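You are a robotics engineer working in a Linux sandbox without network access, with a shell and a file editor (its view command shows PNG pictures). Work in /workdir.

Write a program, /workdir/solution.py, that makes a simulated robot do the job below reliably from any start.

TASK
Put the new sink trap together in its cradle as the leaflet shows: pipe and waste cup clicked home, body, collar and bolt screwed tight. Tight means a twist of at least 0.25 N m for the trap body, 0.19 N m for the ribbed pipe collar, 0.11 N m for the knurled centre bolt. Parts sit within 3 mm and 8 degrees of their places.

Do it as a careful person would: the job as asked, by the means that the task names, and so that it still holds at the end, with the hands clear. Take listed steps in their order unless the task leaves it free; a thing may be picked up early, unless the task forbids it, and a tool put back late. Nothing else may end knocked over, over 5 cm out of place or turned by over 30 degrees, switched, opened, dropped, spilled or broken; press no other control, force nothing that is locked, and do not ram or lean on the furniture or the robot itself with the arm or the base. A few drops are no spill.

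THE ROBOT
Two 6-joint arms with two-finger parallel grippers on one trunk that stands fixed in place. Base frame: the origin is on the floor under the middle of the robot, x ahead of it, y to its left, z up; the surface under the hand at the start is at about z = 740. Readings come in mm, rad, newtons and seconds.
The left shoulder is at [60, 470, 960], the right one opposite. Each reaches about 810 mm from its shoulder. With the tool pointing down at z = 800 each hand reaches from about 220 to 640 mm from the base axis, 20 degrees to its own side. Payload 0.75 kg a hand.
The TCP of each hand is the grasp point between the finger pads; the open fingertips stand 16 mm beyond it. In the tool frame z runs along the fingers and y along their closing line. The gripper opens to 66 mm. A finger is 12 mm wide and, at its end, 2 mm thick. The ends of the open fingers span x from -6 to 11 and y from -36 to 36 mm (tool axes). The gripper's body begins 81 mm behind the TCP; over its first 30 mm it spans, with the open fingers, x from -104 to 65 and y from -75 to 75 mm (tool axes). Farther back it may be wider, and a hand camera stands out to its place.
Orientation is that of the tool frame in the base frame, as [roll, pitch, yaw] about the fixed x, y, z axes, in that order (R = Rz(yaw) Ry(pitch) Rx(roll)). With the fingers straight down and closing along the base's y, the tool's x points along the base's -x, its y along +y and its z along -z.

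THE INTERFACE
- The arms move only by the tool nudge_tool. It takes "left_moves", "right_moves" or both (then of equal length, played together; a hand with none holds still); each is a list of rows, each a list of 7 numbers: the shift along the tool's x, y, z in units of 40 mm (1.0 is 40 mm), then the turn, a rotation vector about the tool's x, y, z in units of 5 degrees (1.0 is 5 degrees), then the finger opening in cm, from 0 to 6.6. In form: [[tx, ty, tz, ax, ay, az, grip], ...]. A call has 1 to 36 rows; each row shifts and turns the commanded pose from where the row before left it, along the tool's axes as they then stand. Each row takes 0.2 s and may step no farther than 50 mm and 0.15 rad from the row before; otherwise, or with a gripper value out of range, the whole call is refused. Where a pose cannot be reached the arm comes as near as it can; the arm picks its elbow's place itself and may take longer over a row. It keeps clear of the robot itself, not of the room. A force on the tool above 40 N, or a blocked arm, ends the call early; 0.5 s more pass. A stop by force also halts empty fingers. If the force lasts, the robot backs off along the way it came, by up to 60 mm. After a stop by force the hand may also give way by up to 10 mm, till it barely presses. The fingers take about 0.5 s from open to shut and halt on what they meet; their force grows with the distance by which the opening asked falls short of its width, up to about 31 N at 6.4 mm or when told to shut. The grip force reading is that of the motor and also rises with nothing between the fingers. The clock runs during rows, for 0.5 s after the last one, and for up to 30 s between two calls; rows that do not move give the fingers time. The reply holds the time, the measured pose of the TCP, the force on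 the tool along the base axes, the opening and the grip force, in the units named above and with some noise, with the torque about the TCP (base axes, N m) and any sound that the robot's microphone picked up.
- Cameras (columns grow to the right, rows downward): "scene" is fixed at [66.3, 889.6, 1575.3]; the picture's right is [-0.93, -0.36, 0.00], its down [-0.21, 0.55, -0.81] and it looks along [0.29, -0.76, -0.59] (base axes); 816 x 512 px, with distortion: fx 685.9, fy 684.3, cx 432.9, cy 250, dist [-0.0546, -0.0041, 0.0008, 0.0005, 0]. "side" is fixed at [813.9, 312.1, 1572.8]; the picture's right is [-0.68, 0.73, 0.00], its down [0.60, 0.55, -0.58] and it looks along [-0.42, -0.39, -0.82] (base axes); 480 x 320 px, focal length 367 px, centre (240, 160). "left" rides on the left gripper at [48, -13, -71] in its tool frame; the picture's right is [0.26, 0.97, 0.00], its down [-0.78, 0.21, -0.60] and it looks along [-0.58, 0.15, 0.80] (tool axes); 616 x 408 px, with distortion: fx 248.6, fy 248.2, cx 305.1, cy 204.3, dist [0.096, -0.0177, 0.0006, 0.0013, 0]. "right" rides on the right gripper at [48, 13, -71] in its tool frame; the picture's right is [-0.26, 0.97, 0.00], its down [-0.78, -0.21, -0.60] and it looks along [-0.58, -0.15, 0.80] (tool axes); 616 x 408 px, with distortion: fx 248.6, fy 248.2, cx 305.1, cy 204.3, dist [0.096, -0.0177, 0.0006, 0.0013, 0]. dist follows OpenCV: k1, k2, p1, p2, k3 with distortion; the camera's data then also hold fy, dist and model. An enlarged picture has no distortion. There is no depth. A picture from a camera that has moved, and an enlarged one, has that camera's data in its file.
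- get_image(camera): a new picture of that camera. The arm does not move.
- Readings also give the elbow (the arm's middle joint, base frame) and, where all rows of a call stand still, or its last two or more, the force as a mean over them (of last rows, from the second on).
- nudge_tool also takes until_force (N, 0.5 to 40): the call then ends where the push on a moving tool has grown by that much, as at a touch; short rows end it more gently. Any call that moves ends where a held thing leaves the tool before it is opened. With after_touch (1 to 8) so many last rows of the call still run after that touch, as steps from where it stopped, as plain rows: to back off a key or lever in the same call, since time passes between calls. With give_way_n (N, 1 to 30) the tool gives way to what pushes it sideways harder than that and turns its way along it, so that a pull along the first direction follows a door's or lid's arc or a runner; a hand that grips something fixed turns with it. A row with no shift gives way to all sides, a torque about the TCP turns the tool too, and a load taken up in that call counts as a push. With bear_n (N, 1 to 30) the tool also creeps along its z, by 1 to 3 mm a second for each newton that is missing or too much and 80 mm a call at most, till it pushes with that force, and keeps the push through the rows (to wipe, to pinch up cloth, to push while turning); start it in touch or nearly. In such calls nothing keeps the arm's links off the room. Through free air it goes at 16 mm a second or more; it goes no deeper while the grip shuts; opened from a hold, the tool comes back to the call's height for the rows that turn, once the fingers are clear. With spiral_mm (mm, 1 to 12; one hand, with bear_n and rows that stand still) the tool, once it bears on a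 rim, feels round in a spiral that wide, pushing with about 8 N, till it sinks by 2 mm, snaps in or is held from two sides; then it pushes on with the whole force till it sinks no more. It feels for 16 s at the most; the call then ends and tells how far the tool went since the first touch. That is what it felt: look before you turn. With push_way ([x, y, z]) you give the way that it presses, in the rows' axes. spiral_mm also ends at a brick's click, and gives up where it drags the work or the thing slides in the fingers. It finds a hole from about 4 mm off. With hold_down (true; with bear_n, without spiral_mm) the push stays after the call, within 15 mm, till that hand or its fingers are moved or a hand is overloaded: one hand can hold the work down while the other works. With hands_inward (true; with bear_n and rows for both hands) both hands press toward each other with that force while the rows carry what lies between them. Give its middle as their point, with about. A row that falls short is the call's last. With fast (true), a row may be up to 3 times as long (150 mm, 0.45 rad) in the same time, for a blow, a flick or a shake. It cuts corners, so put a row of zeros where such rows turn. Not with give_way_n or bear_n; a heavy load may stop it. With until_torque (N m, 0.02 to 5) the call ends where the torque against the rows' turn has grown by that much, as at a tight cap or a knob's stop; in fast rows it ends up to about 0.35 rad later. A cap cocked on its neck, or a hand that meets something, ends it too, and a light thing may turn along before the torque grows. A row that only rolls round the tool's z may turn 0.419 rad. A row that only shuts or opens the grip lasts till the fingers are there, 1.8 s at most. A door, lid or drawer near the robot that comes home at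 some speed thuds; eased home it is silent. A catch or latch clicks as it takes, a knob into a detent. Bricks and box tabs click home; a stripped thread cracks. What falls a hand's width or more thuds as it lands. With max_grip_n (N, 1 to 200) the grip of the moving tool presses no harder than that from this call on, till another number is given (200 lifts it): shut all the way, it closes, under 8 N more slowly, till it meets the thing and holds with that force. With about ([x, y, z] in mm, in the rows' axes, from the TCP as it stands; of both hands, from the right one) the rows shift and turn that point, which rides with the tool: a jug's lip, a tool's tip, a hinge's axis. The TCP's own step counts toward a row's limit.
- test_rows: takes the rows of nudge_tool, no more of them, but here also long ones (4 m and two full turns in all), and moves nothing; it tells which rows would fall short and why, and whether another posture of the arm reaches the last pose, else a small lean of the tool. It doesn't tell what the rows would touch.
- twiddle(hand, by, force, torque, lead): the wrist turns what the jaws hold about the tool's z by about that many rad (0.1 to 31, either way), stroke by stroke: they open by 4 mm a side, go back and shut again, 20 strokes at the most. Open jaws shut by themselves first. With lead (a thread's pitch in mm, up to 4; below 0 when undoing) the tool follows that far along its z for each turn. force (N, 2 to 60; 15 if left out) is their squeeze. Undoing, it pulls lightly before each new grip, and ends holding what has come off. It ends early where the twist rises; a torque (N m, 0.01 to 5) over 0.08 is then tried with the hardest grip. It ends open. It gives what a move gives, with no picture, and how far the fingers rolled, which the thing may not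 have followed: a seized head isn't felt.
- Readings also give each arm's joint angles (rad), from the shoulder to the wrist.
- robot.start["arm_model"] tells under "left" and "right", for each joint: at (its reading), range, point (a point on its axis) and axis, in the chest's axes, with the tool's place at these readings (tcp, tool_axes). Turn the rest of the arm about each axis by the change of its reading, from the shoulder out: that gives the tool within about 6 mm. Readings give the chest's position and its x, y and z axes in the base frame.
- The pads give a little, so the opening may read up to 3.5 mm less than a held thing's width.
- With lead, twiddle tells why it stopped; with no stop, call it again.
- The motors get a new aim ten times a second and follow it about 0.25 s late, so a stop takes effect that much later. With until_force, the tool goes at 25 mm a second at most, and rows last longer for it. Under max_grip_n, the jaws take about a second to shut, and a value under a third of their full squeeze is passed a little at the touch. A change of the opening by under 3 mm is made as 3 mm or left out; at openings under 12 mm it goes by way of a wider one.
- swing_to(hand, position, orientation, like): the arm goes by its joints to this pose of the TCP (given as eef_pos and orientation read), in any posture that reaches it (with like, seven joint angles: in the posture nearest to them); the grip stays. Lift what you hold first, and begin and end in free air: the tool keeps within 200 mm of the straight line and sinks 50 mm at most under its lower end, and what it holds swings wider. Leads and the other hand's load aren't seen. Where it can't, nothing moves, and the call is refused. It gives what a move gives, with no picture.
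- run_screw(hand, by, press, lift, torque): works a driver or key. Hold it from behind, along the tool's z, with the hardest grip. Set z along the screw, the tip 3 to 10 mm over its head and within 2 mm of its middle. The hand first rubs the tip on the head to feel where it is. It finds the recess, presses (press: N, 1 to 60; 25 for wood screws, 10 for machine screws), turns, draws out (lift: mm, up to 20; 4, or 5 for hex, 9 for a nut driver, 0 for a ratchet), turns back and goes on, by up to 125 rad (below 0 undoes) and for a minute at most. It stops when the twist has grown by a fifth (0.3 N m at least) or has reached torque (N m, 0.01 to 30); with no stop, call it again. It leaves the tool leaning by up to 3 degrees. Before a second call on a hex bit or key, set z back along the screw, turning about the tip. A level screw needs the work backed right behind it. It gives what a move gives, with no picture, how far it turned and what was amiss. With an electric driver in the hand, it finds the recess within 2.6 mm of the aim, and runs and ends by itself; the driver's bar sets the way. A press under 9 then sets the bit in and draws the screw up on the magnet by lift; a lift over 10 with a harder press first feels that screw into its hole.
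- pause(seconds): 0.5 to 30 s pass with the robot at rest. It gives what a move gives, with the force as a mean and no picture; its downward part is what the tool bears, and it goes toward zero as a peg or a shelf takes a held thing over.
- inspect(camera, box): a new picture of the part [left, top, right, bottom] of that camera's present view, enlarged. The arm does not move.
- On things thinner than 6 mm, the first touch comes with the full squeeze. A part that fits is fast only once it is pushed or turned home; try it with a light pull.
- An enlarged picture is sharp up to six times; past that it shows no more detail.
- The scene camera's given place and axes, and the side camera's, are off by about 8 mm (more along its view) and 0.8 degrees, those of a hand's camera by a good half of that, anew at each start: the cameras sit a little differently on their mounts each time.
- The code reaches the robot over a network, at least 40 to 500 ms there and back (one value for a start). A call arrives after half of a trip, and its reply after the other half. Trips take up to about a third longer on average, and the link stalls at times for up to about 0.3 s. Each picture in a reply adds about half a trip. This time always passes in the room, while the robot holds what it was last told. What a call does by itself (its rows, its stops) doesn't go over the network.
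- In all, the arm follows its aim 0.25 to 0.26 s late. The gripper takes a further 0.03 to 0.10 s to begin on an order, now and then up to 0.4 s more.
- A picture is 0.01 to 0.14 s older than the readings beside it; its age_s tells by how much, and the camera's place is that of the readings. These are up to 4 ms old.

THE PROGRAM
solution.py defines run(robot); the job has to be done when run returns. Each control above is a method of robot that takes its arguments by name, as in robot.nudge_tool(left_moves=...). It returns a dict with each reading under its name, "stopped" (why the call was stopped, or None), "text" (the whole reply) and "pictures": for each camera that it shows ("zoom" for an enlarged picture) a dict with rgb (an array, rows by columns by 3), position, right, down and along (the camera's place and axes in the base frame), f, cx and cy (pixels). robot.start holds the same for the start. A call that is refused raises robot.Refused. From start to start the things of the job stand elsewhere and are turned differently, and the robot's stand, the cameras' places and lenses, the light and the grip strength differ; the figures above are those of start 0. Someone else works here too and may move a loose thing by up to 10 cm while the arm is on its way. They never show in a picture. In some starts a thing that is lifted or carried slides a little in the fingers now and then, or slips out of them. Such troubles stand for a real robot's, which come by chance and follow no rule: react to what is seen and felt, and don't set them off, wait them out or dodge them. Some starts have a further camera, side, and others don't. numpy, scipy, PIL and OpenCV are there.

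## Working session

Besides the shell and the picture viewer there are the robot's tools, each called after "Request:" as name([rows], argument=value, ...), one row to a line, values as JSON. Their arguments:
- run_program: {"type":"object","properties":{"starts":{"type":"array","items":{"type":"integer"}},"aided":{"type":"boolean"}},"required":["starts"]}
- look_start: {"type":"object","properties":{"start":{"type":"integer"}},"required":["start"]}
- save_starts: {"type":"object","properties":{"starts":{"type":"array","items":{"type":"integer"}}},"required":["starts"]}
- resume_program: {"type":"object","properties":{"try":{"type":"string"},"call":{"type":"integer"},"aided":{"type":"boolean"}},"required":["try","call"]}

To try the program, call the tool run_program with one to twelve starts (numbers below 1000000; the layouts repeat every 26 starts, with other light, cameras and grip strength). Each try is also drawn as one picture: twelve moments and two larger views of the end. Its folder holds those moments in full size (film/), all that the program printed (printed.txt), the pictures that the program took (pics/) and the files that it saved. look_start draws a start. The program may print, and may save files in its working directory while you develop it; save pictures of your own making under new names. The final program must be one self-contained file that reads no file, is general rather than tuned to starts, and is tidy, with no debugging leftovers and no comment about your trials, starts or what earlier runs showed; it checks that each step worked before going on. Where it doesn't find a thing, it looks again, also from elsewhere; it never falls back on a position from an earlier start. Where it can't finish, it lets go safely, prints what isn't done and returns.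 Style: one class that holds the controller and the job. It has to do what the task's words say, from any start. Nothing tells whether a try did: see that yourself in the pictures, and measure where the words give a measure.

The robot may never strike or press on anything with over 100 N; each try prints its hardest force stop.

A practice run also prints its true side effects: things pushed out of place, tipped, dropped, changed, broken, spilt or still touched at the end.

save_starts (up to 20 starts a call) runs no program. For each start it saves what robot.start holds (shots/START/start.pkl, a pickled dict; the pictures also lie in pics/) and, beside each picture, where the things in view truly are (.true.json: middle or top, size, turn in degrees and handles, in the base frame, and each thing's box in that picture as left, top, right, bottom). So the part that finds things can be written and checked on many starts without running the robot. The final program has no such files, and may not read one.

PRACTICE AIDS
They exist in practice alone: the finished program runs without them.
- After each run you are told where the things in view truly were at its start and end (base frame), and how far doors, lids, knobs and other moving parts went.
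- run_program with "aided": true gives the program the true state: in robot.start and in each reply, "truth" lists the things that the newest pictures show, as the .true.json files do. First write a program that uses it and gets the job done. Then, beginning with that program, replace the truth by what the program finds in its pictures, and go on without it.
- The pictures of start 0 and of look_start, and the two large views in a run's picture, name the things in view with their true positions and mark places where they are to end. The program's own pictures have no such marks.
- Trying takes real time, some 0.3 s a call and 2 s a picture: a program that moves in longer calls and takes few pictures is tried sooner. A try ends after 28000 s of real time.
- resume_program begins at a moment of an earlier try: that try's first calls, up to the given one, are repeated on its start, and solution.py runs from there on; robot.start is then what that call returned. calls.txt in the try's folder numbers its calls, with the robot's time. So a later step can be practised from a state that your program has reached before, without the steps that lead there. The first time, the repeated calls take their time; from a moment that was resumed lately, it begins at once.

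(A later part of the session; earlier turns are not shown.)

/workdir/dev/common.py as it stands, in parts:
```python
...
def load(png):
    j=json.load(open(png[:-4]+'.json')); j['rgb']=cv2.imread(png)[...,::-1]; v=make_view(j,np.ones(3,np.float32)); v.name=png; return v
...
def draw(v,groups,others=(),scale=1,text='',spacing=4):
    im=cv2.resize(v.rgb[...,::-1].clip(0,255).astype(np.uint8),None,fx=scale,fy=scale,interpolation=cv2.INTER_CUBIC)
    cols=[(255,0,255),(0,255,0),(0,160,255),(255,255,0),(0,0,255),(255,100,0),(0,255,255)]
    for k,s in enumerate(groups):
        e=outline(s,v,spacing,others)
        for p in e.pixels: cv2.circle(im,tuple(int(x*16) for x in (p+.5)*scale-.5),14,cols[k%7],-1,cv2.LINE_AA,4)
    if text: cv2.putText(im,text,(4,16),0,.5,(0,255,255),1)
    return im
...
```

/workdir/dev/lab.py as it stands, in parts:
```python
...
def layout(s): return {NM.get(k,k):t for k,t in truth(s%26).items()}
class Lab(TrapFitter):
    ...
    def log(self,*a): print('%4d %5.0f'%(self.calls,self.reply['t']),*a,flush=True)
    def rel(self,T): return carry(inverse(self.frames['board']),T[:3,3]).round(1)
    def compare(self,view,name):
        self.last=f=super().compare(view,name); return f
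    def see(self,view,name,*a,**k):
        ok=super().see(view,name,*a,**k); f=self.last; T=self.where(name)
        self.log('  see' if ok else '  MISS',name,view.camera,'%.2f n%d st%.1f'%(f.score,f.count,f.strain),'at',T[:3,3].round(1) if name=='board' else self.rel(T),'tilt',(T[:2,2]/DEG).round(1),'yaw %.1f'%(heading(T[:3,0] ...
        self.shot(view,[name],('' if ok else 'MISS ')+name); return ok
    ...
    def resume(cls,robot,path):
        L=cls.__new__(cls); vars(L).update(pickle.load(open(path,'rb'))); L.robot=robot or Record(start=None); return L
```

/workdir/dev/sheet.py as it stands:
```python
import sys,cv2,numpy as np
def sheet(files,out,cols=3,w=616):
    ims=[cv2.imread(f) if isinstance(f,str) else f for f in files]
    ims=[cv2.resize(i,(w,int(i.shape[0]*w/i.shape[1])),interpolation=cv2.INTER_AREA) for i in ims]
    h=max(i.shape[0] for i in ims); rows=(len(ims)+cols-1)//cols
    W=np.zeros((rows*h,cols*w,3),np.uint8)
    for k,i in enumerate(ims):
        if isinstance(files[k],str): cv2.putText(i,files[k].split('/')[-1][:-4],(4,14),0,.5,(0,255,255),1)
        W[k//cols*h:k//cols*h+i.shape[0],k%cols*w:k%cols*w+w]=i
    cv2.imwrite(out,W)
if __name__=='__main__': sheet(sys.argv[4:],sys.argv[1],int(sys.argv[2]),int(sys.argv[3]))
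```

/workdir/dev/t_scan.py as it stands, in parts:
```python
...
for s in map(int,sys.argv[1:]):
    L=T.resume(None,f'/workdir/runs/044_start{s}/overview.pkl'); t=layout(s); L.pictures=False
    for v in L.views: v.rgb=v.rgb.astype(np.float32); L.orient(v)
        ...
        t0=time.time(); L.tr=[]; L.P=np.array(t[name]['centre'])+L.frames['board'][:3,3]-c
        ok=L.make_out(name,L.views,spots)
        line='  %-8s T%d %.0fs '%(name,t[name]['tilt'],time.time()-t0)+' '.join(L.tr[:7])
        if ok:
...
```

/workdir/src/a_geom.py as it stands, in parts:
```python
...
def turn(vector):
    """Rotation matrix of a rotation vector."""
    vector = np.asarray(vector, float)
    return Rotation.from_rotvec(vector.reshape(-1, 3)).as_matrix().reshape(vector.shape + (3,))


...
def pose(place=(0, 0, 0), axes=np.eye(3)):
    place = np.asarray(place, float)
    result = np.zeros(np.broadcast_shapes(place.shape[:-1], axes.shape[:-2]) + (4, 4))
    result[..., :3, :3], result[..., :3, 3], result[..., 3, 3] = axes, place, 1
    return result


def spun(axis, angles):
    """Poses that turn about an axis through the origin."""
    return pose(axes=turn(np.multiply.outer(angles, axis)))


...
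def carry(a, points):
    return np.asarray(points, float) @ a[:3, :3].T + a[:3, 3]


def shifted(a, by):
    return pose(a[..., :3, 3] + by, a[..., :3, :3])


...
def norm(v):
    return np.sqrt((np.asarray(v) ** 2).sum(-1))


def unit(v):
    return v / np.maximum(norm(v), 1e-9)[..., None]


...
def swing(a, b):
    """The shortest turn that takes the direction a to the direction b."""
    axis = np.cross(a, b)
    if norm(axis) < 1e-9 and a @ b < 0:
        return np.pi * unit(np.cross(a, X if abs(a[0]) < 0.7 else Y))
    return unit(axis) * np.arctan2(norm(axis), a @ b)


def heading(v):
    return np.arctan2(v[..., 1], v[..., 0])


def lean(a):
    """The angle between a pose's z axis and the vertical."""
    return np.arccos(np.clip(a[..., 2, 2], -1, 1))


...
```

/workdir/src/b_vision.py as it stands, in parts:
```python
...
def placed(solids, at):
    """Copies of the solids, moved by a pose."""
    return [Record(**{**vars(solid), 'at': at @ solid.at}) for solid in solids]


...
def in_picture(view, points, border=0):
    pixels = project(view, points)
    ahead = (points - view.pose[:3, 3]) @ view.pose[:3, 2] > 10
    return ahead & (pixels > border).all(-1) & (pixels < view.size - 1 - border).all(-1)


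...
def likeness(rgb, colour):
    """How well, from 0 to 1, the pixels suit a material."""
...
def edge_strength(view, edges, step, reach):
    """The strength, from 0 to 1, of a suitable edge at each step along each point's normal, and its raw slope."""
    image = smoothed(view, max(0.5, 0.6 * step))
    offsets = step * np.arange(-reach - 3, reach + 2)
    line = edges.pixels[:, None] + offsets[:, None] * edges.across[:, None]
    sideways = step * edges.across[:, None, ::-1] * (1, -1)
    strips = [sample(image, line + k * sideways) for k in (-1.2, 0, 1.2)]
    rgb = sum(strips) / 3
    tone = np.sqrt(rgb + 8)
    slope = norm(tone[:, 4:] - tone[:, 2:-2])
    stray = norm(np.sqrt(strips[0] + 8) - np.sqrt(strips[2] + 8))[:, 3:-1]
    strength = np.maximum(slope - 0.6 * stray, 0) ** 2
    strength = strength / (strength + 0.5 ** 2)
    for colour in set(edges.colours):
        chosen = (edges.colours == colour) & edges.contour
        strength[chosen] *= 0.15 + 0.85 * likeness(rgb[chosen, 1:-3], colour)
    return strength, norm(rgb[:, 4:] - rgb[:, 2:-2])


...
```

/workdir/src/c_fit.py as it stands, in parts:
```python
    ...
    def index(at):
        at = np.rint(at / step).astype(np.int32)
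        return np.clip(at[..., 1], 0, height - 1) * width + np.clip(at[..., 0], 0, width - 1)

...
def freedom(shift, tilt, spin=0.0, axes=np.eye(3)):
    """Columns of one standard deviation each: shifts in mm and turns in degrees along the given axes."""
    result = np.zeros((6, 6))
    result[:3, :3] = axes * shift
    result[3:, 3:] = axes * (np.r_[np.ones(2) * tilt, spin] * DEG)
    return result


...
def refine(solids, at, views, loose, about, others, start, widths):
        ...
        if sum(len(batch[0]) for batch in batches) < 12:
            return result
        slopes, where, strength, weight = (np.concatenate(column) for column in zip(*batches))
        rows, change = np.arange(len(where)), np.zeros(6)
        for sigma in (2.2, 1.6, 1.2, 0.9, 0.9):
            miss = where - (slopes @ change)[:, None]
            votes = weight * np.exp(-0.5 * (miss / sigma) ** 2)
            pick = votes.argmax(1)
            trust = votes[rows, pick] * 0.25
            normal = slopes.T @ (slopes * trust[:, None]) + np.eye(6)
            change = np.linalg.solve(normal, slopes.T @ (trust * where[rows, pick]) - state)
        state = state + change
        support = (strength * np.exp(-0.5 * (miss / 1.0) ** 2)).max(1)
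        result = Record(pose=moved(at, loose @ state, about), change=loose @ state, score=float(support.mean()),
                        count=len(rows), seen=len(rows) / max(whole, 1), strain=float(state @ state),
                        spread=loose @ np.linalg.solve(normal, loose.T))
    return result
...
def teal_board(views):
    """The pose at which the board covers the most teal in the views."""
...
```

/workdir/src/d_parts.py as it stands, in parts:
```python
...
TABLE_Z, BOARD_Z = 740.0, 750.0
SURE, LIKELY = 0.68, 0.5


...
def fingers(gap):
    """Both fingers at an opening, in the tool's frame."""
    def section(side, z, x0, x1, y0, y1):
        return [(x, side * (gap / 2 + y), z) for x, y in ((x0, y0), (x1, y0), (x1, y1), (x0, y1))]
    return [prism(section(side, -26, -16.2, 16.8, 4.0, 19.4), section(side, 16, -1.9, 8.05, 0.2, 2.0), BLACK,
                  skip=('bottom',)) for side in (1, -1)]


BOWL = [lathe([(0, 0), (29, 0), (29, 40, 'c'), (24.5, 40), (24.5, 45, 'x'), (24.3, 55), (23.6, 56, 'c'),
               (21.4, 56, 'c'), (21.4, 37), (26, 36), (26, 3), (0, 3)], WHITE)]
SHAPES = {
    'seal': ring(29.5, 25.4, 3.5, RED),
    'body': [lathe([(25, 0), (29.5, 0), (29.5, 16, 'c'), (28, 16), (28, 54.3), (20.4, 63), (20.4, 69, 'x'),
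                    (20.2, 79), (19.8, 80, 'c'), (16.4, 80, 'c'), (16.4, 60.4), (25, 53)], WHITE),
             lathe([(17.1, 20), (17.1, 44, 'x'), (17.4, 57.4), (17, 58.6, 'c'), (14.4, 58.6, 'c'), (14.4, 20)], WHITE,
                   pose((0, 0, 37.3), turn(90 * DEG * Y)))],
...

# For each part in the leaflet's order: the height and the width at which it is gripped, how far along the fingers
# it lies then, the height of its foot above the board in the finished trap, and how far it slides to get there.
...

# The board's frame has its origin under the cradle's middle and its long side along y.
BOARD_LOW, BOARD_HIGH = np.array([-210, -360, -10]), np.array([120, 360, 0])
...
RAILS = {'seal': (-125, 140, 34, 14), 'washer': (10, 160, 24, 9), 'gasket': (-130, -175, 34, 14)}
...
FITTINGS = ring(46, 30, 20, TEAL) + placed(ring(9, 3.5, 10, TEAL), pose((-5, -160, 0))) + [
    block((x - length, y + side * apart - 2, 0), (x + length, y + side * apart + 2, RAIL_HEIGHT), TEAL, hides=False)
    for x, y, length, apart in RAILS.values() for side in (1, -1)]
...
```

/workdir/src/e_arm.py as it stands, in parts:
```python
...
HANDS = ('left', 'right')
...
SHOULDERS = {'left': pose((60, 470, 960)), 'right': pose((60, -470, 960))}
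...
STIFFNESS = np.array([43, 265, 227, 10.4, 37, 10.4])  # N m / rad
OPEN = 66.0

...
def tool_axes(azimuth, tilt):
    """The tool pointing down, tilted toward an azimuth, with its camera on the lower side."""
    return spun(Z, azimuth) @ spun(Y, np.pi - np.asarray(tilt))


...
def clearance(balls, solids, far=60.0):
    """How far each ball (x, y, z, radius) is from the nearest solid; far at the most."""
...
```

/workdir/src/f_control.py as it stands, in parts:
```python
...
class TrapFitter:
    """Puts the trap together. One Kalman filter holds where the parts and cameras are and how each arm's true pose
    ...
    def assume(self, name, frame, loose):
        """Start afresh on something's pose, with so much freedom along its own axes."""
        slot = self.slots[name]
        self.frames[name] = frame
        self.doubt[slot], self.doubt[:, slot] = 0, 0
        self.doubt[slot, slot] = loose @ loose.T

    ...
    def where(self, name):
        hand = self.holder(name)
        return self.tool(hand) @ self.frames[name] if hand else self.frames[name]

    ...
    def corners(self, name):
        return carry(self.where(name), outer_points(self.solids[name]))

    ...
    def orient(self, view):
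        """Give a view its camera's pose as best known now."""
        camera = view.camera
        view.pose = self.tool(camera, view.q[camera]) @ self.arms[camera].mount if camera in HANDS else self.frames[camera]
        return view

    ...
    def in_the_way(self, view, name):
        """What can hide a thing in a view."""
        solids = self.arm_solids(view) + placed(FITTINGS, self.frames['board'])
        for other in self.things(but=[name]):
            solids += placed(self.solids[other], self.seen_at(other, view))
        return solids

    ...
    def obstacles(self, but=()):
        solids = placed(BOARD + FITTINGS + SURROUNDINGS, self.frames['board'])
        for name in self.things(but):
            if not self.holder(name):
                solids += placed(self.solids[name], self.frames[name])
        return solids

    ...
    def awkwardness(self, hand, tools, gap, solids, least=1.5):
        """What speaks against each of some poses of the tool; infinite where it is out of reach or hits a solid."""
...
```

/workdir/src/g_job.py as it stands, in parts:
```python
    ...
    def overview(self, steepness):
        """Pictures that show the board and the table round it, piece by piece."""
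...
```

```bash
cd /workdir/dev; sed -i 's/044_start/045_start/; s/ok=L.make_out(name,L.views,spots)/r=L.make_out(name,L.views,spots); ok=r.score>LIKELY; ok and L.accept(name,r)/; s/(.seal.,.washer.,.bolt.,.body.,.cup.,.pipe.,.collar.,/("seal","washer","body","cup","pipe","collar","bolt",/; s/L.tr\[:7\]/L.tr[:3]+["..",str(len(L.tr)),"best %.2f"%r.score]/' t_scan.py;  export OMP_NUM_THREADS=1 OPENBLAS_NUM_THREADS=1; (python t_scan.py 0 4 6 8 > /tmp/a.txt 2>&1 & python t_scan.py 9 11 17 23 > /tmp/b.txt 2>&1; wait); cat /tmp/a.txt /tmp/b.txt; cd ..; python dev/sheet.py /tmp/s.jpg 4 400 $(ls runs/045_start9/pics/*zoom.png)
```

```text
start 0 0.79 0.83 0.76 0.83 sea 0.83 was 0.82 cup 0.86 pip 0.96 col 0.77 bol 0.82 fla 0.85
  body     T0 1s 0.75@13/T0 .. 1 best 0.75 => err [ 1.  1. -1.] tilt 0 dyaw -1
  gasket   T0 1s 0.36@314/T2 0.74@2/T0 .. 2 best 0.74 => err [-3. -0.  1.] tilt 0
  stopper  T0 1s 0.72@226/T6 .. 1 best 0.72 => err [-131.  184.   -6.] tilt 7
start 4 0.74 0.74 0.84 0.85 sea 0.90 was 0.80 cup 0.87 pip 0.76 col 0.84 bol 0.80 gas 0.80 fla 0.86
  body     T15 3s 0.22@715/T0 0.17@132/T0 0.69@11/T14 .. 3 best 0.69 => err [-4.  0.  1.] tilt 15 dyaw 1
  stopper  T0 1s 0.58@424/T7 0.67@318/T13 0.82@0/T0 .. 3 best 0.82 => err [-0. -1. -0.] tilt 0
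start 6 0.72 0.72 0.78 sea 0.88 was 0.80 cup 0.85 pip 0.84 col 0.82 bol 0.76 gas 0.76 fla 0.86
  body     T93 14s 0.14@389/T0 0.22@445/T6 0.28@523/T5 .. 24 best 0.47 NOT FOUND
  stopper  T0 1s 0.56@254/T8 0.82@0/T0 .. 2 best 0.82 => err [-0. -0. -0.] tilt 0
start 8 0.66 0.66 0.82 0.85 sea 0.88 was 0.77 cup 0.86 pip 0.75 col 0.81 bol 0.77 gas 0.75 fla 0.88 sto 0.84
  body     T0 16s 0.59@12/T0 0.21@700/T0 0.27@676/T0 .. 24 best 0.59 => err [-7. -3. -0.] tilt 0 dyaw 1
start 9 0.64 0.64 0.79 0.83 cup 0.81 sto 0.87
  seal     T0 2s 0.87@6/T0 .. 1 best 0.87 => err [-1.  7. -0.] tilt 0
  washer   T0 1s 0.78@8/T0 .. 1 best 0.78 => err [-1.  8.  1.] tilt 0
  body     T0 14s 0.68@10/T0 0.23@216/T4 0.34@372/T10 .. 24 best 0.68 => err [-2.  9.  1.] tilt 0 dyaw 0
  pipe     T0 1s 0.92@7/T0 .. 1 best 0.92 => err [-1.  8.  1.] tilt 0
  collar   T22 2s 0.58@6/T11 0.29@494/T0 0.30@351/T9 .. 4 best 0.83 => err [-3. 10.  5.] tilt 22
  bolt     T0 1s 0.84@6/T2 .. 1 best 0.84 => err [ 3.  5. -5.] tilt 1
  gasket   T0 1s 0.44@322/T2 0.77@2/T0 .. 2 best 0.77 => err [-2. -1.  1.] tilt 0
  flange   T30 1s 0.53@525/T0 0.84@3/T30 .. 2 best 0.84 => err [-3. -1.  2.] tilt 31
start 11 0.70 0.71 0.72 0.78 sea 0.87 was 0.79 cup 0.76 pip 0.73 col 0.76 bol 0.82
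  body     T0 1s 0.73@12/T0 .. 1 best 0.73 => err [ 1.  1. -0.] tilt 0 dyaw -1
  gasket   T0 6s 0.68@3/T0 0.43@314/T3 0.16@172/T0 .. 18 best 0.70 => err [-3.  0.  1.] tilt 179
  flange   T25 1s 0.42@265/T0 0.60@465/T0 0.82@5/T25 .. 3 best 0.82 => err [-5.  1.  1.] tilt 26
  stopper  T0 1s 0.56@318/T12 0.62@422/T11 0.78@3/T0 .. 3 best 0.78 => err [-3. -1.  0.] tilt 0
start 17 0.81 0.84 sea 0.86 was 0.84 cup 0.80 pip 0.83 col 0.81 bol 0.82 gas 0.82 sto 0.84
  body     T0 15s 0.68@14/T0 0.13@290/T8 0.32@505/T0 .. 24 best 0.68 => err [ 0.  1. -0.] tilt 0 dyaw -0
  flange   T12 2s 0.50@523/T0 0.83@4/T12 .. 2 best 0.83 => err [-4.  0.  1.] tilt 12
start 23 0.76 0.76 0.85 0.88 sea 0.87 was 0.81 pip 0.91 col 0.85 bol 0.81 gas 0.79 fla 0.87 sto 0.89
  body     T0 17s 0.58@13/T0 0.13@94/T0 0.26@103/T9 .. 24 best 0.58 => err [6. 2. 1.] tilt 0 dyaw -41
  cup      T74 8s 0.44@393/T0 0.21@643/T0 0.18@137/T0 .. 16 best 0.73 => err [-1. -1.  2.] tilt 75
```

View /tmp/s.jpg

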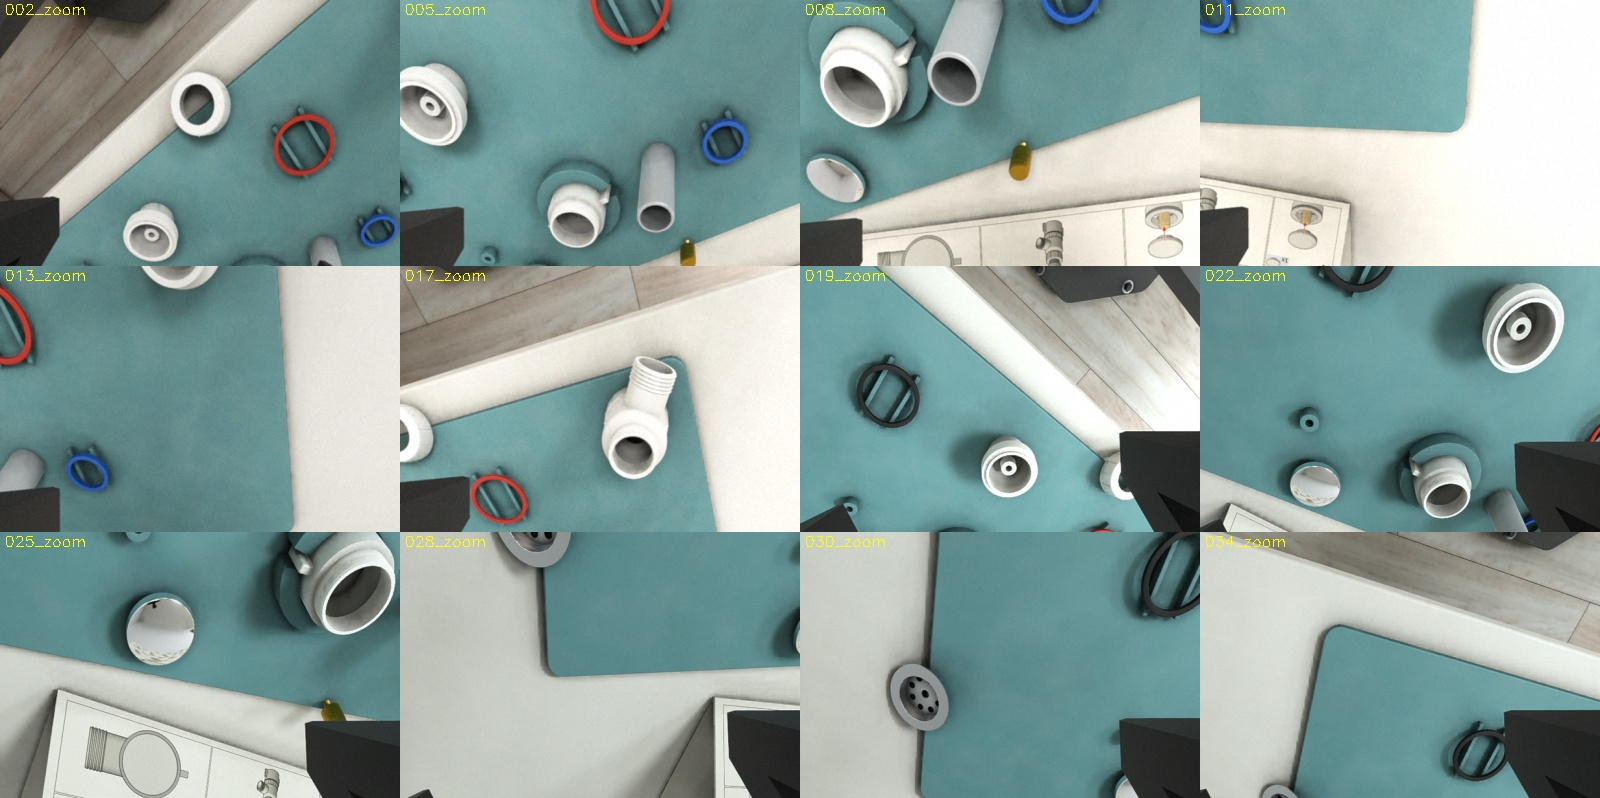

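```bash
cd /workdir; cat > /tmp/t.py <<'E'
import sys; sys.path.insert(0,'/workdir/dev')
from lab import *
os.makedirs('/tmp/w',exist_ok=True); os.chdir('/tmp/w'); os.system('rm -f *.jpg')
L=Lab.resume(None,f'/workdir/runs/045_start9/overview.pkl'); t=layout(9); L.pictures=True; L.n=0
for v in L.views: v.rgb=v.rgb.astype(np.float32); L.orient(v)
print(L.frames['board'][:3,3],heading(L.frames['board'][:3,0])/DEG,[a.offsets/DEG for a in L.arms.values()])
ims=[draw(v,[placed(BOARD,L.frames['board']),placed(BOWL,L.frames['board'])]) for v in L.views]
sheet(ims,'/tmp/s.jpg',4,400)
L.assume('trap',L.frames['board'],freedom((3,3,.1),.1))
for v in L.views:
    if in_picture(v,L.frames['trap'][:3,3],40): L.see(v,'trap')
E
python /tmp/t.py
```

```text
[527.43  -5.91 750.  ] 0.02780583821605397 [array([-0.19, -0.06, -0.63,  2.54,  0.55,  1.49]), array([-0.65, -0.4 , -0.29,  2.28,  0.35, -0.9 ])]
  28    36   see trap left 0.64 n311 st5.2 at [-0.3  7.7  0. ] tilt [0. 0.] yaw 0.0 #1
  28    36   see trap left 0.64 n356 st8.0 at [-0.7  8.1  0. ] tilt [ 0. -0.] yaw 0.0 #2
  28    36   MISS trap right 0.79 n300 st48.4 at [-0.7  8.1  0. ] tilt [ 0. -0.] yaw 0.0 #3
  28    36   MISS trap right 0.83 n360 st52.6 at [-0.7  8.1  0. ] tilt [ 0. -0.] yaw 0.0 #4
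```

View /tmp/s.jpg

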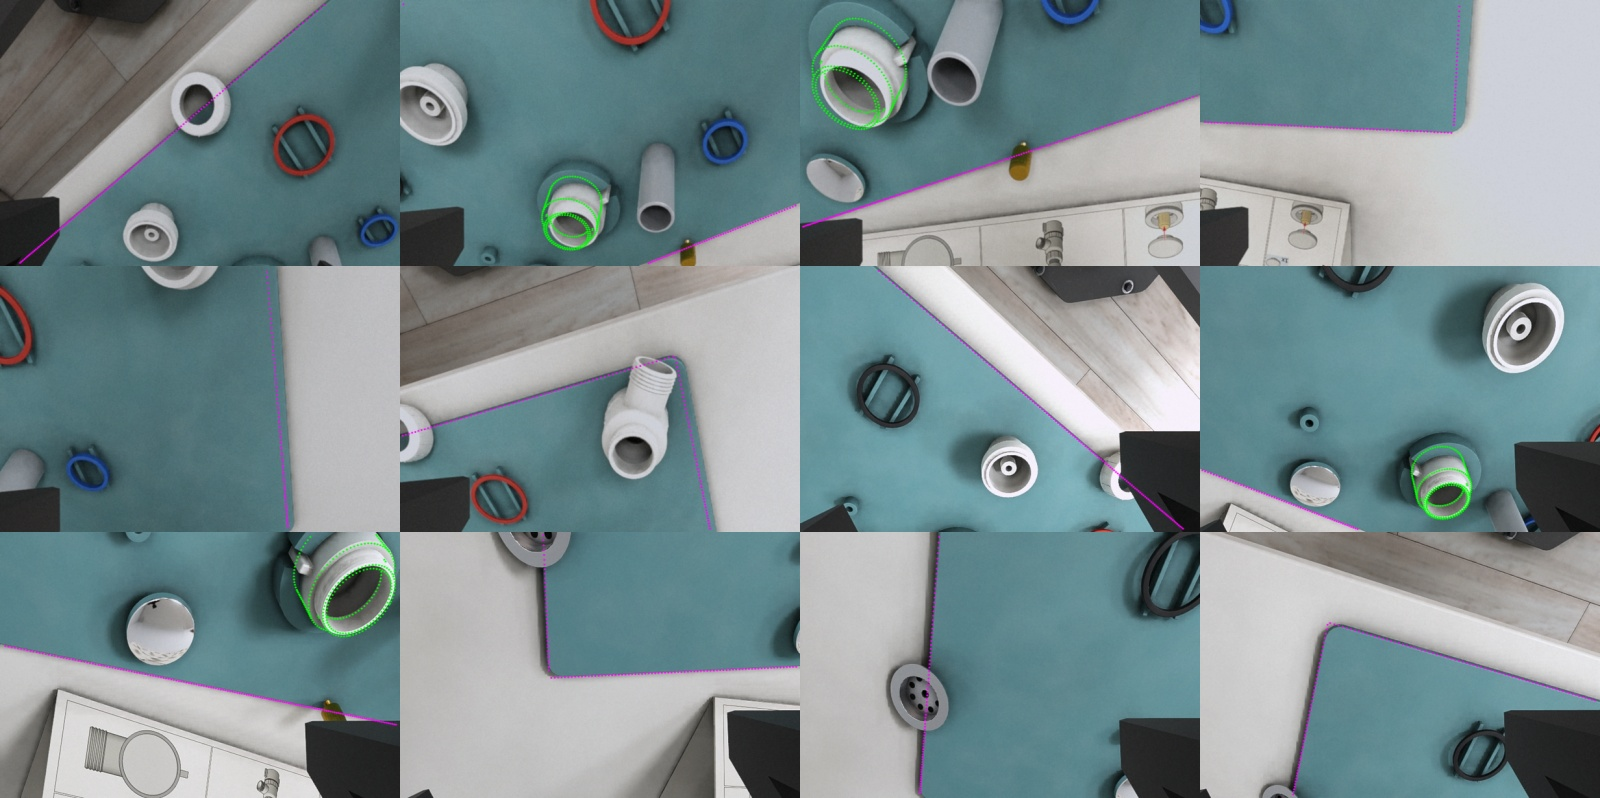

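```bash
cd /workdir; cat > /tmp/t.py <<'E'
import sys; sys.path.insert(0,'/workdir/dev')
from lab import *
ims=[]
for s,h in ((9,'left'),(14,'left'),(11,'right'),(19,'right'),(5,'right'),(12,'right')):
    st=pickle.load(open(f'/workdir/shots/{s}/start.pkl','rb'))
    L=TrapFitter(Record(start=st))
    L.assume('board',teal_board([L.first_views[c_] for c_ in L.cameras]),freedom((25,25,0),0,2))
    for c in L.cameras: L.see(L.first_views[c],'board',.35)
    v=L.first_views[h]; f=L.compare(v,'board'); print(s,f.score,f.strain,np.sqrt(np.diag(f.spread))[:3],np.sqrt(np.diag(f.prior))[:3])
    ims.append(draw(v,[placed(BOARD+BOWL,f.pose)],L.in_the_way(v,'board'),text=str(s)))
sheet(ims,'/tmp/s.jpg',3,616)
E
python /tmp/t.py
```

```text
9 0.4830782136084349 2.4464196034085712 [0.36 3.36 2.8 ] [23.91 24.47 11.74]
14 0.478417054633899 5.1226490027814275 [1.12 1.56 2.94] [25.67 26.72 13.12]
11 0.34795235793637064 1.557692431087866 [0.62 1.3  1.93] [24.29 26.97 10.94]
19 0.3166946288105062 1.3083263504326275 [0.69 1.26 2.49] [24.04 24.93 11.52]
5 0.4891255352262571 1.9447659196356446 [5.4  2.21 7.27] [23.03 26.24 11.77]
12 0.4781196275417462 4.344037509429172 [6.29 2.1  6.86] [21.12 22.51 12.21]
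```

View /tmp/s.jpg

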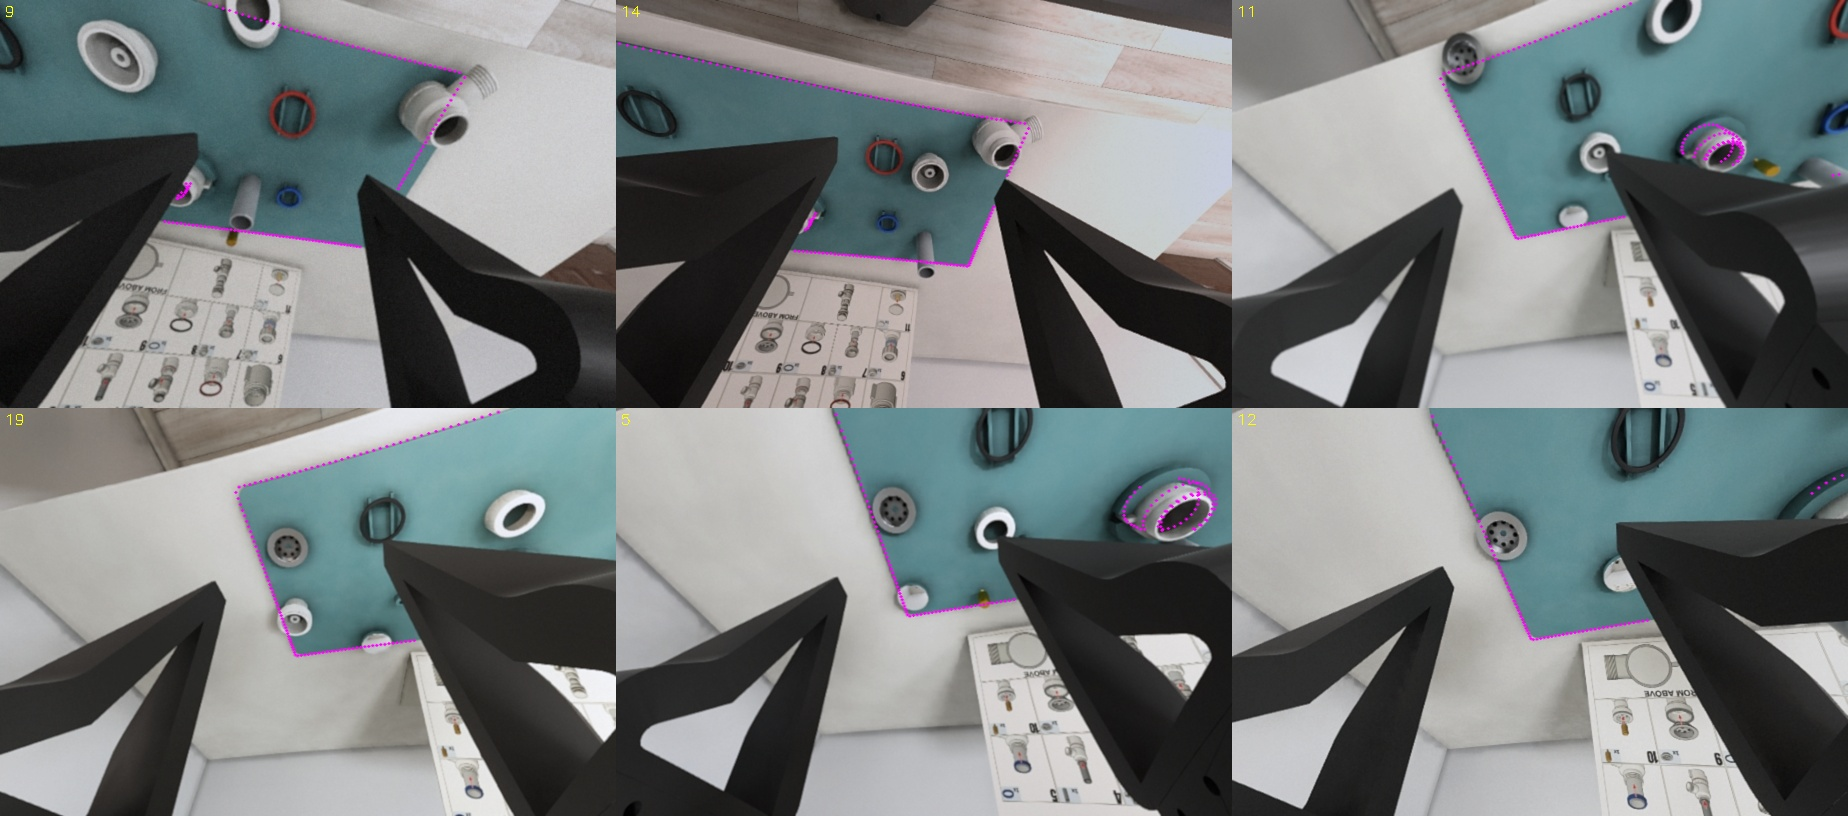

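```bash
cd /workdir; python - <<'E'
p='src/b_vision.py'; s=open(p).read()
s=s.replace("offsets = step * np.arange(-reach - 3, reach + 2)","offsets = step * np.arange(-reach - 4, reach + 2)")
s=s.replace('''    slope = norm(tone[:, 4:] - tone[:, 2:-2])
    stray = norm(np.sqrt(strips[0] + 8) - np.sqrt(strips[2] + 8))[:, 3:-1]''','''    slope = norm(tone[:, 5:] - tone[:, 3:-2])
    stray = norm(np.sqrt(strips[0] + 8) - np.sqrt(strips[2] + 8))[:, 4:-1]''')
s=s.replace('''        strength[chosen] *= 0.15 + 0.85 * likeness(rgb[chosen, 1:-3], colour)
    return strength, norm(rgb[:, 4:] - rgb[:, 2:-2])''','''        inside = likeness(rgb[chosen], colour)
        strength[chosen] *= 0.15 + 0.85 * np.maximum(inside[:, :-5], inside[:, 2:-3])
    return strength, norm(rgb[:, 5:] - rgb[:, 3:-2])''')
open(p,'w').write(s)
p='src/c_fit.py'; s=open(p).read()
s=s.replace("trust = votes[rows, pick] * 0.25","trust = np.maximum(votes[rows, pick] - 0.08, 0) * 0.27")
open(p,'w').write(s)
E
cat > /tmp/t.py <<'E'
import sys; sys.path.insert(0,'/workdir/dev')
from lab import *
for s in range(26):
    st=pickle.load(open(f'/workdir/shots/{s}/start.pkl','rb'))
    L=TrapFitter(Record(start=st)); t=layout(s); c=np.array(t['board']['centre'])+(45,0,-5); L.solids['board']=BOARD+BOWL
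    out=[]
    L.assume('board',teal_board([L.first_views[c_] for c_ in L.cameras]),freedom((25,25,0),0,2))
    for cam in L.cameras+list(HANDS):
        v=L.first_views[cam]; f=L.compare(v,'board'); ok=L.see(v,'board',.35); out.append('%s %.2f%s'%(cam[:2],f.score,'' if ok else '!'))
    print(s,*out,(L.frames['board'][:2,3]-c[:2]).round(0),'%.1f'%(heading(L.frames['board'][:3,0])/DEG),end=' | ' if s%2==0 else '\n')
E
python /tmp/t.py
```

```text
0 sc 0.78 si 0.78 le 0.76 ri 0.77 [ 0. -1.] -0.3 | 1 sc 0.79 si 0.75 le 0.79 ri 0.77 [0. 0.] -0.1
2 sc 0.84 si 0.75 le 0.80 ri 0.76 [1. 2.] 0.1 | 3 sc 0.78 si 0.82 le 0.79 ri 0.84 [-2. -4.] 0.0
4 sc 0.76 si 0.83 le 0.69 ri 0.77 [ 1. -3.] -0.1 | 5 sc 0.73 si 0.69 le 0.78 ri 0.57 [-2.  4.] -0.1
6 sc 0.80 si 0.82 le 0.86 ri 0.79 [-1. -2.] 0.1 | 7 sc 0.78 si 0.81 le 0.74 ri 0.82 [ 0. -3.] -0.1
8 sc 0.71 si 0.72 le 0.71 ri 0.67 [-3.  5.] 0.0 | 9 sc 0.79 si 0.78 le 0.68 ri 0.86 [4. 1.] -0.2
10 sc 0.82 si 0.75 le 0.76 ri 0.79 [-1. -4.] 0.1 | 11 sc 0.72 si 0.75 le 0.81 ri 0.57 [0. 0.] -0.2
12 sc 0.79 si 0.79 le 0.73 ri 0.57 [-1.  0.] -0.2 | 13 sc 0.75 si 0.76 le 0.72 ri 0.76 [-2.  2.] 0.2
14 sc 0.79 si 0.81 le 0.76 ri 0.81 [-6. -1.] 0.2 | 15 sc 0.68 si 0.77 le 0.79 ri 0.75 [-0.  4.] -0.3
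16 sc 0.83 si 0.70 le 0.82 ri 0.81 [-0. -5.] -0.4 | 17 sc 0.78 si 0.77 le 0.75 ri 0.77 [-1. -2.] -0.4
18 sc 0.72 si 0.73 le 0.76 ri 0.85 [-9.  4.] -0.4 | 19 sc 0.63 si 0.70 le 0.71 ri 0.56 [-6. -4.] 0.1
20 sc 0.78 si 0.79 le 0.70 ri 0.92 [ 7. -4.] -0.0 | 21 sc 0.70 si 0.79 le 0.74 ri 0.79 [-3. -0.] 0.1
22 sc 0.80 si 0.72 le 0.69 ri 0.85 [-4.  4.] -0.1 | 23 sc 0.85 si 0.83 le 0.80 ri 0.90 [1. 2.] 0.0
24 sc 0.79 si 0.76 le 0.77 ri 0.68 [ 1. -3.] 0.0 | 25 sc 0.84 si 0.84 le 0.67 ri 0.75 [-8.  1.] -0.3
```

```bash
cd /workdir; python - <<'E'
p='src/d_parts.py'; s=open(p).read()
a=s.index("# For each part in the leaflet's order"); b=s.index("# The board's frame has")
s=s[:a]+'''# The parts in the leaflet's order. Each is gripped at a height, across a width, so far along the fingers. Above the
# board, its foot meets the trap at 'entry', is let go at 'drop', comes to rest at 'rest' and ends at 'seat'.
# 'twist' is the torque (N m) that makes a thread tight, and 'clear' the rating at which a find is beyond doubt.
PARTS = {name: Record(**dict(zip('height width depth entry drop rest seat pitch twist clear'.split(), row))) for name, row in {
    'seal': (0, 4.1, 16, 56, 56, 40, 40, 0, 0, 0.62),
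    'body': (71, 40.8, 6, 56, 53, 53, 43.7, 3, 0.25, 0.62),
    'pipe': (80, 32, 4, 124, 111, 75.5, 74, 0, 0, 0.64),
    'washer': (3.25, 40, 8, 169, 158, 124, 124, 0, 0, 0.62),
    'collar': (13, 51, 8, 169, 140, 121.4, 112.4, 3, 0.19, 0.66),
    'cup': (37, 58, 7, 169, 157, 152.5, 151.2, 0, 0, 0.66),
    'gasket': (0, 4.4, 16, 198, 197.5, 195.2, 195.2, 0, 0, 0.62),
    'flange': (13.3, 60, 10, 200, 192, 188, 188, 0, 0, 0.7),
    'bolt': (32, 18, 9, 190.6, 185.2, 185.2, 179.6, 1, 0.11, 0.62),
    'stopper': (15.2, 54, 9, 219.6, 211, 207.6, 207.6, 0, 0, 0.74),
}.items()}
BY_THE_WALL, CLICKED, REVERSIBLE = ('seal', 'gasket'), ('pipe', 'cup'), ('seal', 'pipe', 'washer', 'gasket')
# The spout has to end in line with the bowl's ribs; the body's thread takes it this far round.
SPOUT, BODY_TURN = -90 * DEG, -1091 * DEG
TILTS = np.r_[-130:0:10, 0:70:5, 70:140:10] * DEG
AZIMUTHS = np.arange(0, 360, 7.5) * DEG

'''+s[b:]
s=s.replace("SURE, LIKELY = 0.68, 0.5\n","")
open(p,'w').write(s)
E
cat > src/h_plan.py <<'E'

    # -------- planning

    @staticmethod
    def grips(name):
        """Poses of the tool that hold a part, in its frame, by kind and azimuth, and what speaks against each kind."""
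        part = PARTS[name]
        if name in BY_THE_WALL:
            radius = SHAPES[name][0].corners[:, 0].mean()
            kinds = [(pose((0, side * radius, rise)) @ tool_axes(0, tilt) @ pose((-8, 0, -part.depth)), rise + 2 * tilt ** 2)
                     for side in (1, -1) for rise in (0, 1.3) for tilt in TILTS[(TILTS >= 0) & (TILTS < 1)]]
        else:
            kinds = [(pose(part.height * Z) @ tool_axes(0, tilt) @ pose(offset), cost + 0.5 * tilt ** 2) for tilt in TILTS
                     for offset, cost in (((-3, 0, -part.depth), 0), ((-3 - 3 * np.sign(tilt), 0, -14.5), 3))]
        poses, costs = map(np.array, zip(*kinds))
        return spun(Z, AZIMUTHS) @ poses[:, None], costs[:, None]

    @staticmethod
    def opening(name):
        return min(OPEN, PARTS[name].width + 14)

    @staticmethod
    def stand_off(tools):
        """Where the tool waits and looks before it closes in."""
        return shifted(tools, 45 * unit(Z - tools[..., :3, 2]))

    def on_axis(self, name, height):
        """A part's pose on the trap's axis, with its foot at a height; the body is turned as its thread begins."""
        trap = self.frames['trap']
        yaw = heading(self.frames['board'][:3, 0]) + (SPOUT - BODY_TURN) * (name == 'body')
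        return pose(carry(trap, height * Z), turn(swing(Z, trap[:3, 2])) @ turn(yaw * Z))

    def trap_before(self, name):
        """The trap as it will stand when it is a part's turn, with room for the spout to swing."""
        solids = placed(BOWL, self.frames['trap'])
        for earlier in itertools.takewhile(lambda other: other != name, PARTS):
            solids += placed(SHAPES[earlier], self.on_axis(earlier, PARTS[earlier].seat))
        return solids

    def handling_costs(self, hand, name, at, grips, solids, rise=30):
        """What speaks against each of some grips for taking a part from a pose, or for leaving it there."""
        tools, own = at @ grips, placed(SHAPES[name], at)
        costs = np.where(tools[..., 2, 2] < -0.25, 0.0, np.inf)
        for poses, gap, things, weight in ((tools, self.opening(name), solids + own, 0.5),
                                           (tools, PARTS[name].width, solids, 0.3),
                                           (shifted(tools, rise * Z), PARTS[name].width, solids, 0.3),
                                           (self.stand_off(tools), self.opening(name), solids + own, 0.2)):
            left = np.isfinite(costs)
            costs[left] += weight * self.awkwardness(hand, poses[left], gap, things)
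        return costs

    def fitting_costs(self, hand, name, grips, solids):
        part = PARTS[name]
        return 1.5 * self.handling_costs(hand, name, self.on_axis(name, part.drop), grips, solids, part.entry - part.drop + 20)

    def stops(self, name):
        """Poses in which a part could be set down on the board, away from the other things."""
        board, now = self.frames['board'], self.where(name)
        local = np.stack(np.meshgrid(np.arange(-165, 70, 15), np.arange(-315, 316, 15), 0), -1).reshape(-1, 3)
        local = local[(local[:, 0] < -100) | (np.abs(local[:, 1]) > 170 + 0.7 * local[:, 0])]
        places = carry(board, local)
        things = [solid for other in self.things(but=[name]) for solid in placed(self.solids[other], self.where(other))]
        spare = clearance(np.c_[places + 8 * Z, np.zeros(len(places))], things + placed(FITTINGS, board), 95.0)
        spots = []
        for k in np.argsort(0.04 * norm(local) - spare):
            if spare[k] > SHAPES[name][0].radius + 15 and all(norm(places[k] - spot) > 110 for spot in spots):
                spots.append(places[k])
        yaws = spun(Z, AZIMUTHS[::6])
        stops = [shifted(axes, spot) for spot in spots[:6] for axes in (yaws if name == 'body' else yaws[:1])]
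        if lean(now) > 50 * DEG:
            middle = carry(now, SHAPES[name][0].middle)
            lying = shifted(now, -np.r_[middle[:2], self.corners(name)[:, 2].min()])
            stops += [shifted(axes @ lying, spot) for spot in spots[:4] for axes in yaws]
        return stops

    def plan(self, name, aside=False, ignored=()):
        """The best hand and grip to take a part with, and the pose in which to set it down first, if that is needed
        to get it to the trap or is asked for."""
        grips, kinds = self.grips(name)
        now = self.obstacles([name, *ignored])
        later = self.obstacles(['trap', name, *ignored]) + self.trap_before(name)

        def either_way(costs):
            return costs if name == 'body' else costs.min(-1, keepdims=True)

        def carrying(first, second):
            return kinds + first + either_way(second)

        taking = np.array([self.handling_costs(hand, name, self.where(name), grips, now) for hand in HANDS])
        fitting = np.array([self.fitting_costs(hand, name, grips, self.trap_before(name) if aside else later) for hand in HANDS])
        options = [(carrying(taking, fitting) + (np.inf if aside else 0), None)]
        if options[0][0].min() > 2 * DETOUR and np.isfinite(taking).any():
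            stops = self.stops(name)
            there = [np.array([self.handling_costs(hand, name, stop, grips, later) for hand in HANDS]) for stop in stops]
            onward = [carrying(costs, fitting).min() for costs in there]
            for stop, costs, direct in zip(stops, there, onward):
                indirect = [carrying(costs, other).min() + DETOUR + rest for other, rest in zip(there, onward)]
                options.append((carrying(taking, costs) + DETOUR + min(direct, *indirect), stop))
        costs, stop = min(options, key=lambda option: option[0].min())
        side, *index = np.unravel_index(costs.argmin(), costs.shape)
        return Record(cost=costs.min(), hand=HANDS[side], grip=grips[tuple(index)], stop=stop)

    def sweep(self, name, solids):
        """The hand, and the grips in their order, with which a part on the trap's axis is best turned or pressed."""
        part, best = PARTS[name], (np.inf, None, None)
        grips = self.grips(name)[0][np.flatnonzero((TILTS >= 0) & (TILTS < 1.1)) * 2]
        for hand in HANDS:
            costs = self.handling_costs(hand, name, self.on_axis(None, part.seat), grips, solids, part.rest - part.seat)
            for count in range(4, 15) if part.pitch else (1,):
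                worst = np.max([np.roll(costs, -k, 1) for k in range(count)], 0) - 3 * np.log(count)
                kind, first = np.unravel_index(worst.argmin(), worst.shape)
                if worst.min() < best[0]:
                    best = worst.min(), hand, grips[kind, (first + np.arange(count)[::-1]) % len(AZIMUTHS)]
        return best
E
sed -i 's/^OPEN = 66.0/OPEN = 66.0\nDETOUR = 3.0/' src/e_arm.py
cat > dev/t_plan.py <<'E'
from lab import *
def setup(s):
    L=Lab.resume(None,'/workdir/runs/045_start0/overview.pkl'); t=layout(s); del L.views
    for h in HANDS: L.frames[h,'base']=SHOULDERS[h]; L.arms[h].offsets*=0; L.frames[h,'tip']=np.eye(4)
    c=np.array(t['board']['centre'])+(45,0,-5); L.frames['board']=pose(c); L.frames['trap']=pose(c)
    for n in SHAPES:
        P=np.array(t[n]['centre'],float); l=P-c; tl=t[n]['tilt']*DEG; yaw=t[n]['yaw']*DEG*(n=='body')
        out=np.array([-1,0,0.]) if l[0]<-205 and abs(l[1])<355 else np.array([0,np.sign(l[1]),0.])
        if tl>1: out=np.array([-.8,.6,0]) if n=='body' else np.array([float(x) for x in os.environ.get('CUP','1 0 0').split()])
        R=turn(np.cross(Z,out)*tl*(tl>.05))@turn(yaw*Z)
        L.frames[n]=pose(P,R)@pose(-SHAPES[n][0].middle-(14.5*X if n=='body' else 0))
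        if tl<.05: L.frames[n][2,3]=759 if n in RAILS else 750
    return L
def show(L,n,p):
    if not np.isfinite(p.cost): return 'NONE'
    return '%s %.1f t%d'%(p.hand[0],p.cost,round((np.pi-lean(p.grip))/DEG)*(1 if p.grip[2,0]<=0 else -1))+(' via(%d,%d%s)'%(*L.rel(p.stop)[:2],' lying' if lean(p.stop)>.5 else '') if p.stop is not None else '')
if __name__=='__main__':
  for s in map(int,sys.argv[1:]):
    L=setup(s); out=[]; t0=time.time()
    for n in PARTS:
        p=L.plan(n); o='%s %s'%(n[:3],show(L,n,p))
        if p.cost>6:
            q=L.plan(n,ignored=[k for k in PARTS if k!=n])
            if q.cost<p.cost-1.5: o+=' [free: %s]'%show(L,n,q)
        if PARTS[n].pitch or n in CLICKED:
            c,h,G=L.sweep(n,L.obstacles([n])); o+=' {%s}'%('%s %.1f t%d %d'%(h[0],c,round((np.pi-lean(G[0]))/DEG),7.5*(len(G)-1)) if h else 'NONE')
        out.append(o); del L.frames[n]
        L.solids['trap']=L.solids['trap']+placed(SHAPES[n],pose(PARTS[n].seat*Z,turn(SPOUT*Z)))
    print(s,'%.0fs'%(time.time()-t0),' | '.join(out),flush=True)
E
cd dev; export OMP_NUM_THREADS=1 OPENBLAS_NUM_THREADS=1; (python t_plan.py 0 1 2 3 > /tmp/a.txt 2>&1 & python t_plan.py 4 5 6 17 > /tmp/b.txt 2>&1; wait); cat /tmp/a.txt /tmp/b.txt
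```

```text
0 8s sea NONE | bod l 1.8 t-40 {r -6.7 t40 90} | pip l 1.2 t35 {l 0.3 t40 0} | was l 2.7 t30 | col r 1.4 t35 {r -6.5 t40 90} | cup l 2.0 t35 {r 0.6 t35 0} | gas NONE | fla r 5.0 t35 | bol l 3.1 t50 {r -6.7 t50 90} | sto r 1.4 t40
1 9s sea NONE | bod l 2.3 t25 {l -7.2 t35 97} | pip l 1.0 t30 {l 0.3 t35 0} | was l 1.6 t25 | col r 1.8 t45 {l -7.0 t35 97} | cup l 1.8 t30 {l 0.6 t35 0} | gas NONE | fla r 5.1 t45 | bol r 2.2 t45 {l -7.2 t45 97} | sto r 1.6 t45
2 8s sea NONE | bod l 1.6 t35 {r -6.7 t40 90} | pip l 1.1 t35 {l 0.3 t40 0} | was l 1.8 t35 | col r 1.4 t35 {r -6.5 t40 90} | cup l 2.0 t35 {r 0.6 t35 0} | gas NONE | fla r 5.2 t-40 | bol r 1.8 t40 {r -6.7 t50 90} | sto r 1.4 t40
3 8s sea NONE | bod l 1.6 t35 {r -6.7 t40 90} | pip l 1.2 t35 {l 0.3 t40 0} | was l 1.8 t35 | col r 1.5 t35 {r -6.5 t40 90} | cup r 2.1 t35 {r 0.6 t35 0} | gas NONE | fla r 4.9 t35 | bol NONE {r -6.7 t50 90} | sto r 1.4 t40
4 11s sea NONE | bod l 1.4 t15 {l -7.4 t25 97} | pip l 0.9 t25 {l 0.3 t30 0} | was l 1.5 t15 | col l 1.4 t15 {l -7.2 t25 97} | cup r 2.1 t35 {l 0.6 t35 0} | gas NONE | fla r 5.0 t35 | bol l 0.8 t20 {l -7.3 t30 97} | sto r 1.7 t40
5 8s sea NONE | bod l 1.8 t-40 {r -6.7 t40 90} | pip l 1.4 t40 {l 0.3 t40 0} | was l 1.8 t35 | col r 1.5 t35 {r -6.5 t40 90} | cup r 2.0 t35 {r 0.6 t35 0} | gas NONE | fla r 5.0 t35 | bol r 1.1 t35 {r -6.7 t50 90} | sto r 1.4 t40
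6 34s sea NONE | bod l 7.0 t-70 {r -7.4 t25 97} | pip l 2.6 t55 {r 0.3 t30 0} | was r 3.7 t45 | col r 1.1 t15 {r -7.2 t25 97} | cup r 1.8 t20 {r 0.6 t35 0} | gas NONE | fla r 4.7 t20 | bol r 0.9 t25 {r -7.3 t30 97} | sto NONE
17 11s sea NONE | bod r 3.8 t50 {r -7.5 t0 97} | pip r 1.1 t35 {r 0.3 t25 0} | was r 2.1 t30 | col r 1.1 t0 {r -7.2 t0 97} | cup r 1.7 t20 {r 0.6 t30 0} | gas NONE | fla r 4.6 t5 | bol r 2.4 t10 {r -7.3 t10 97} | sto r 0.9 t5
```

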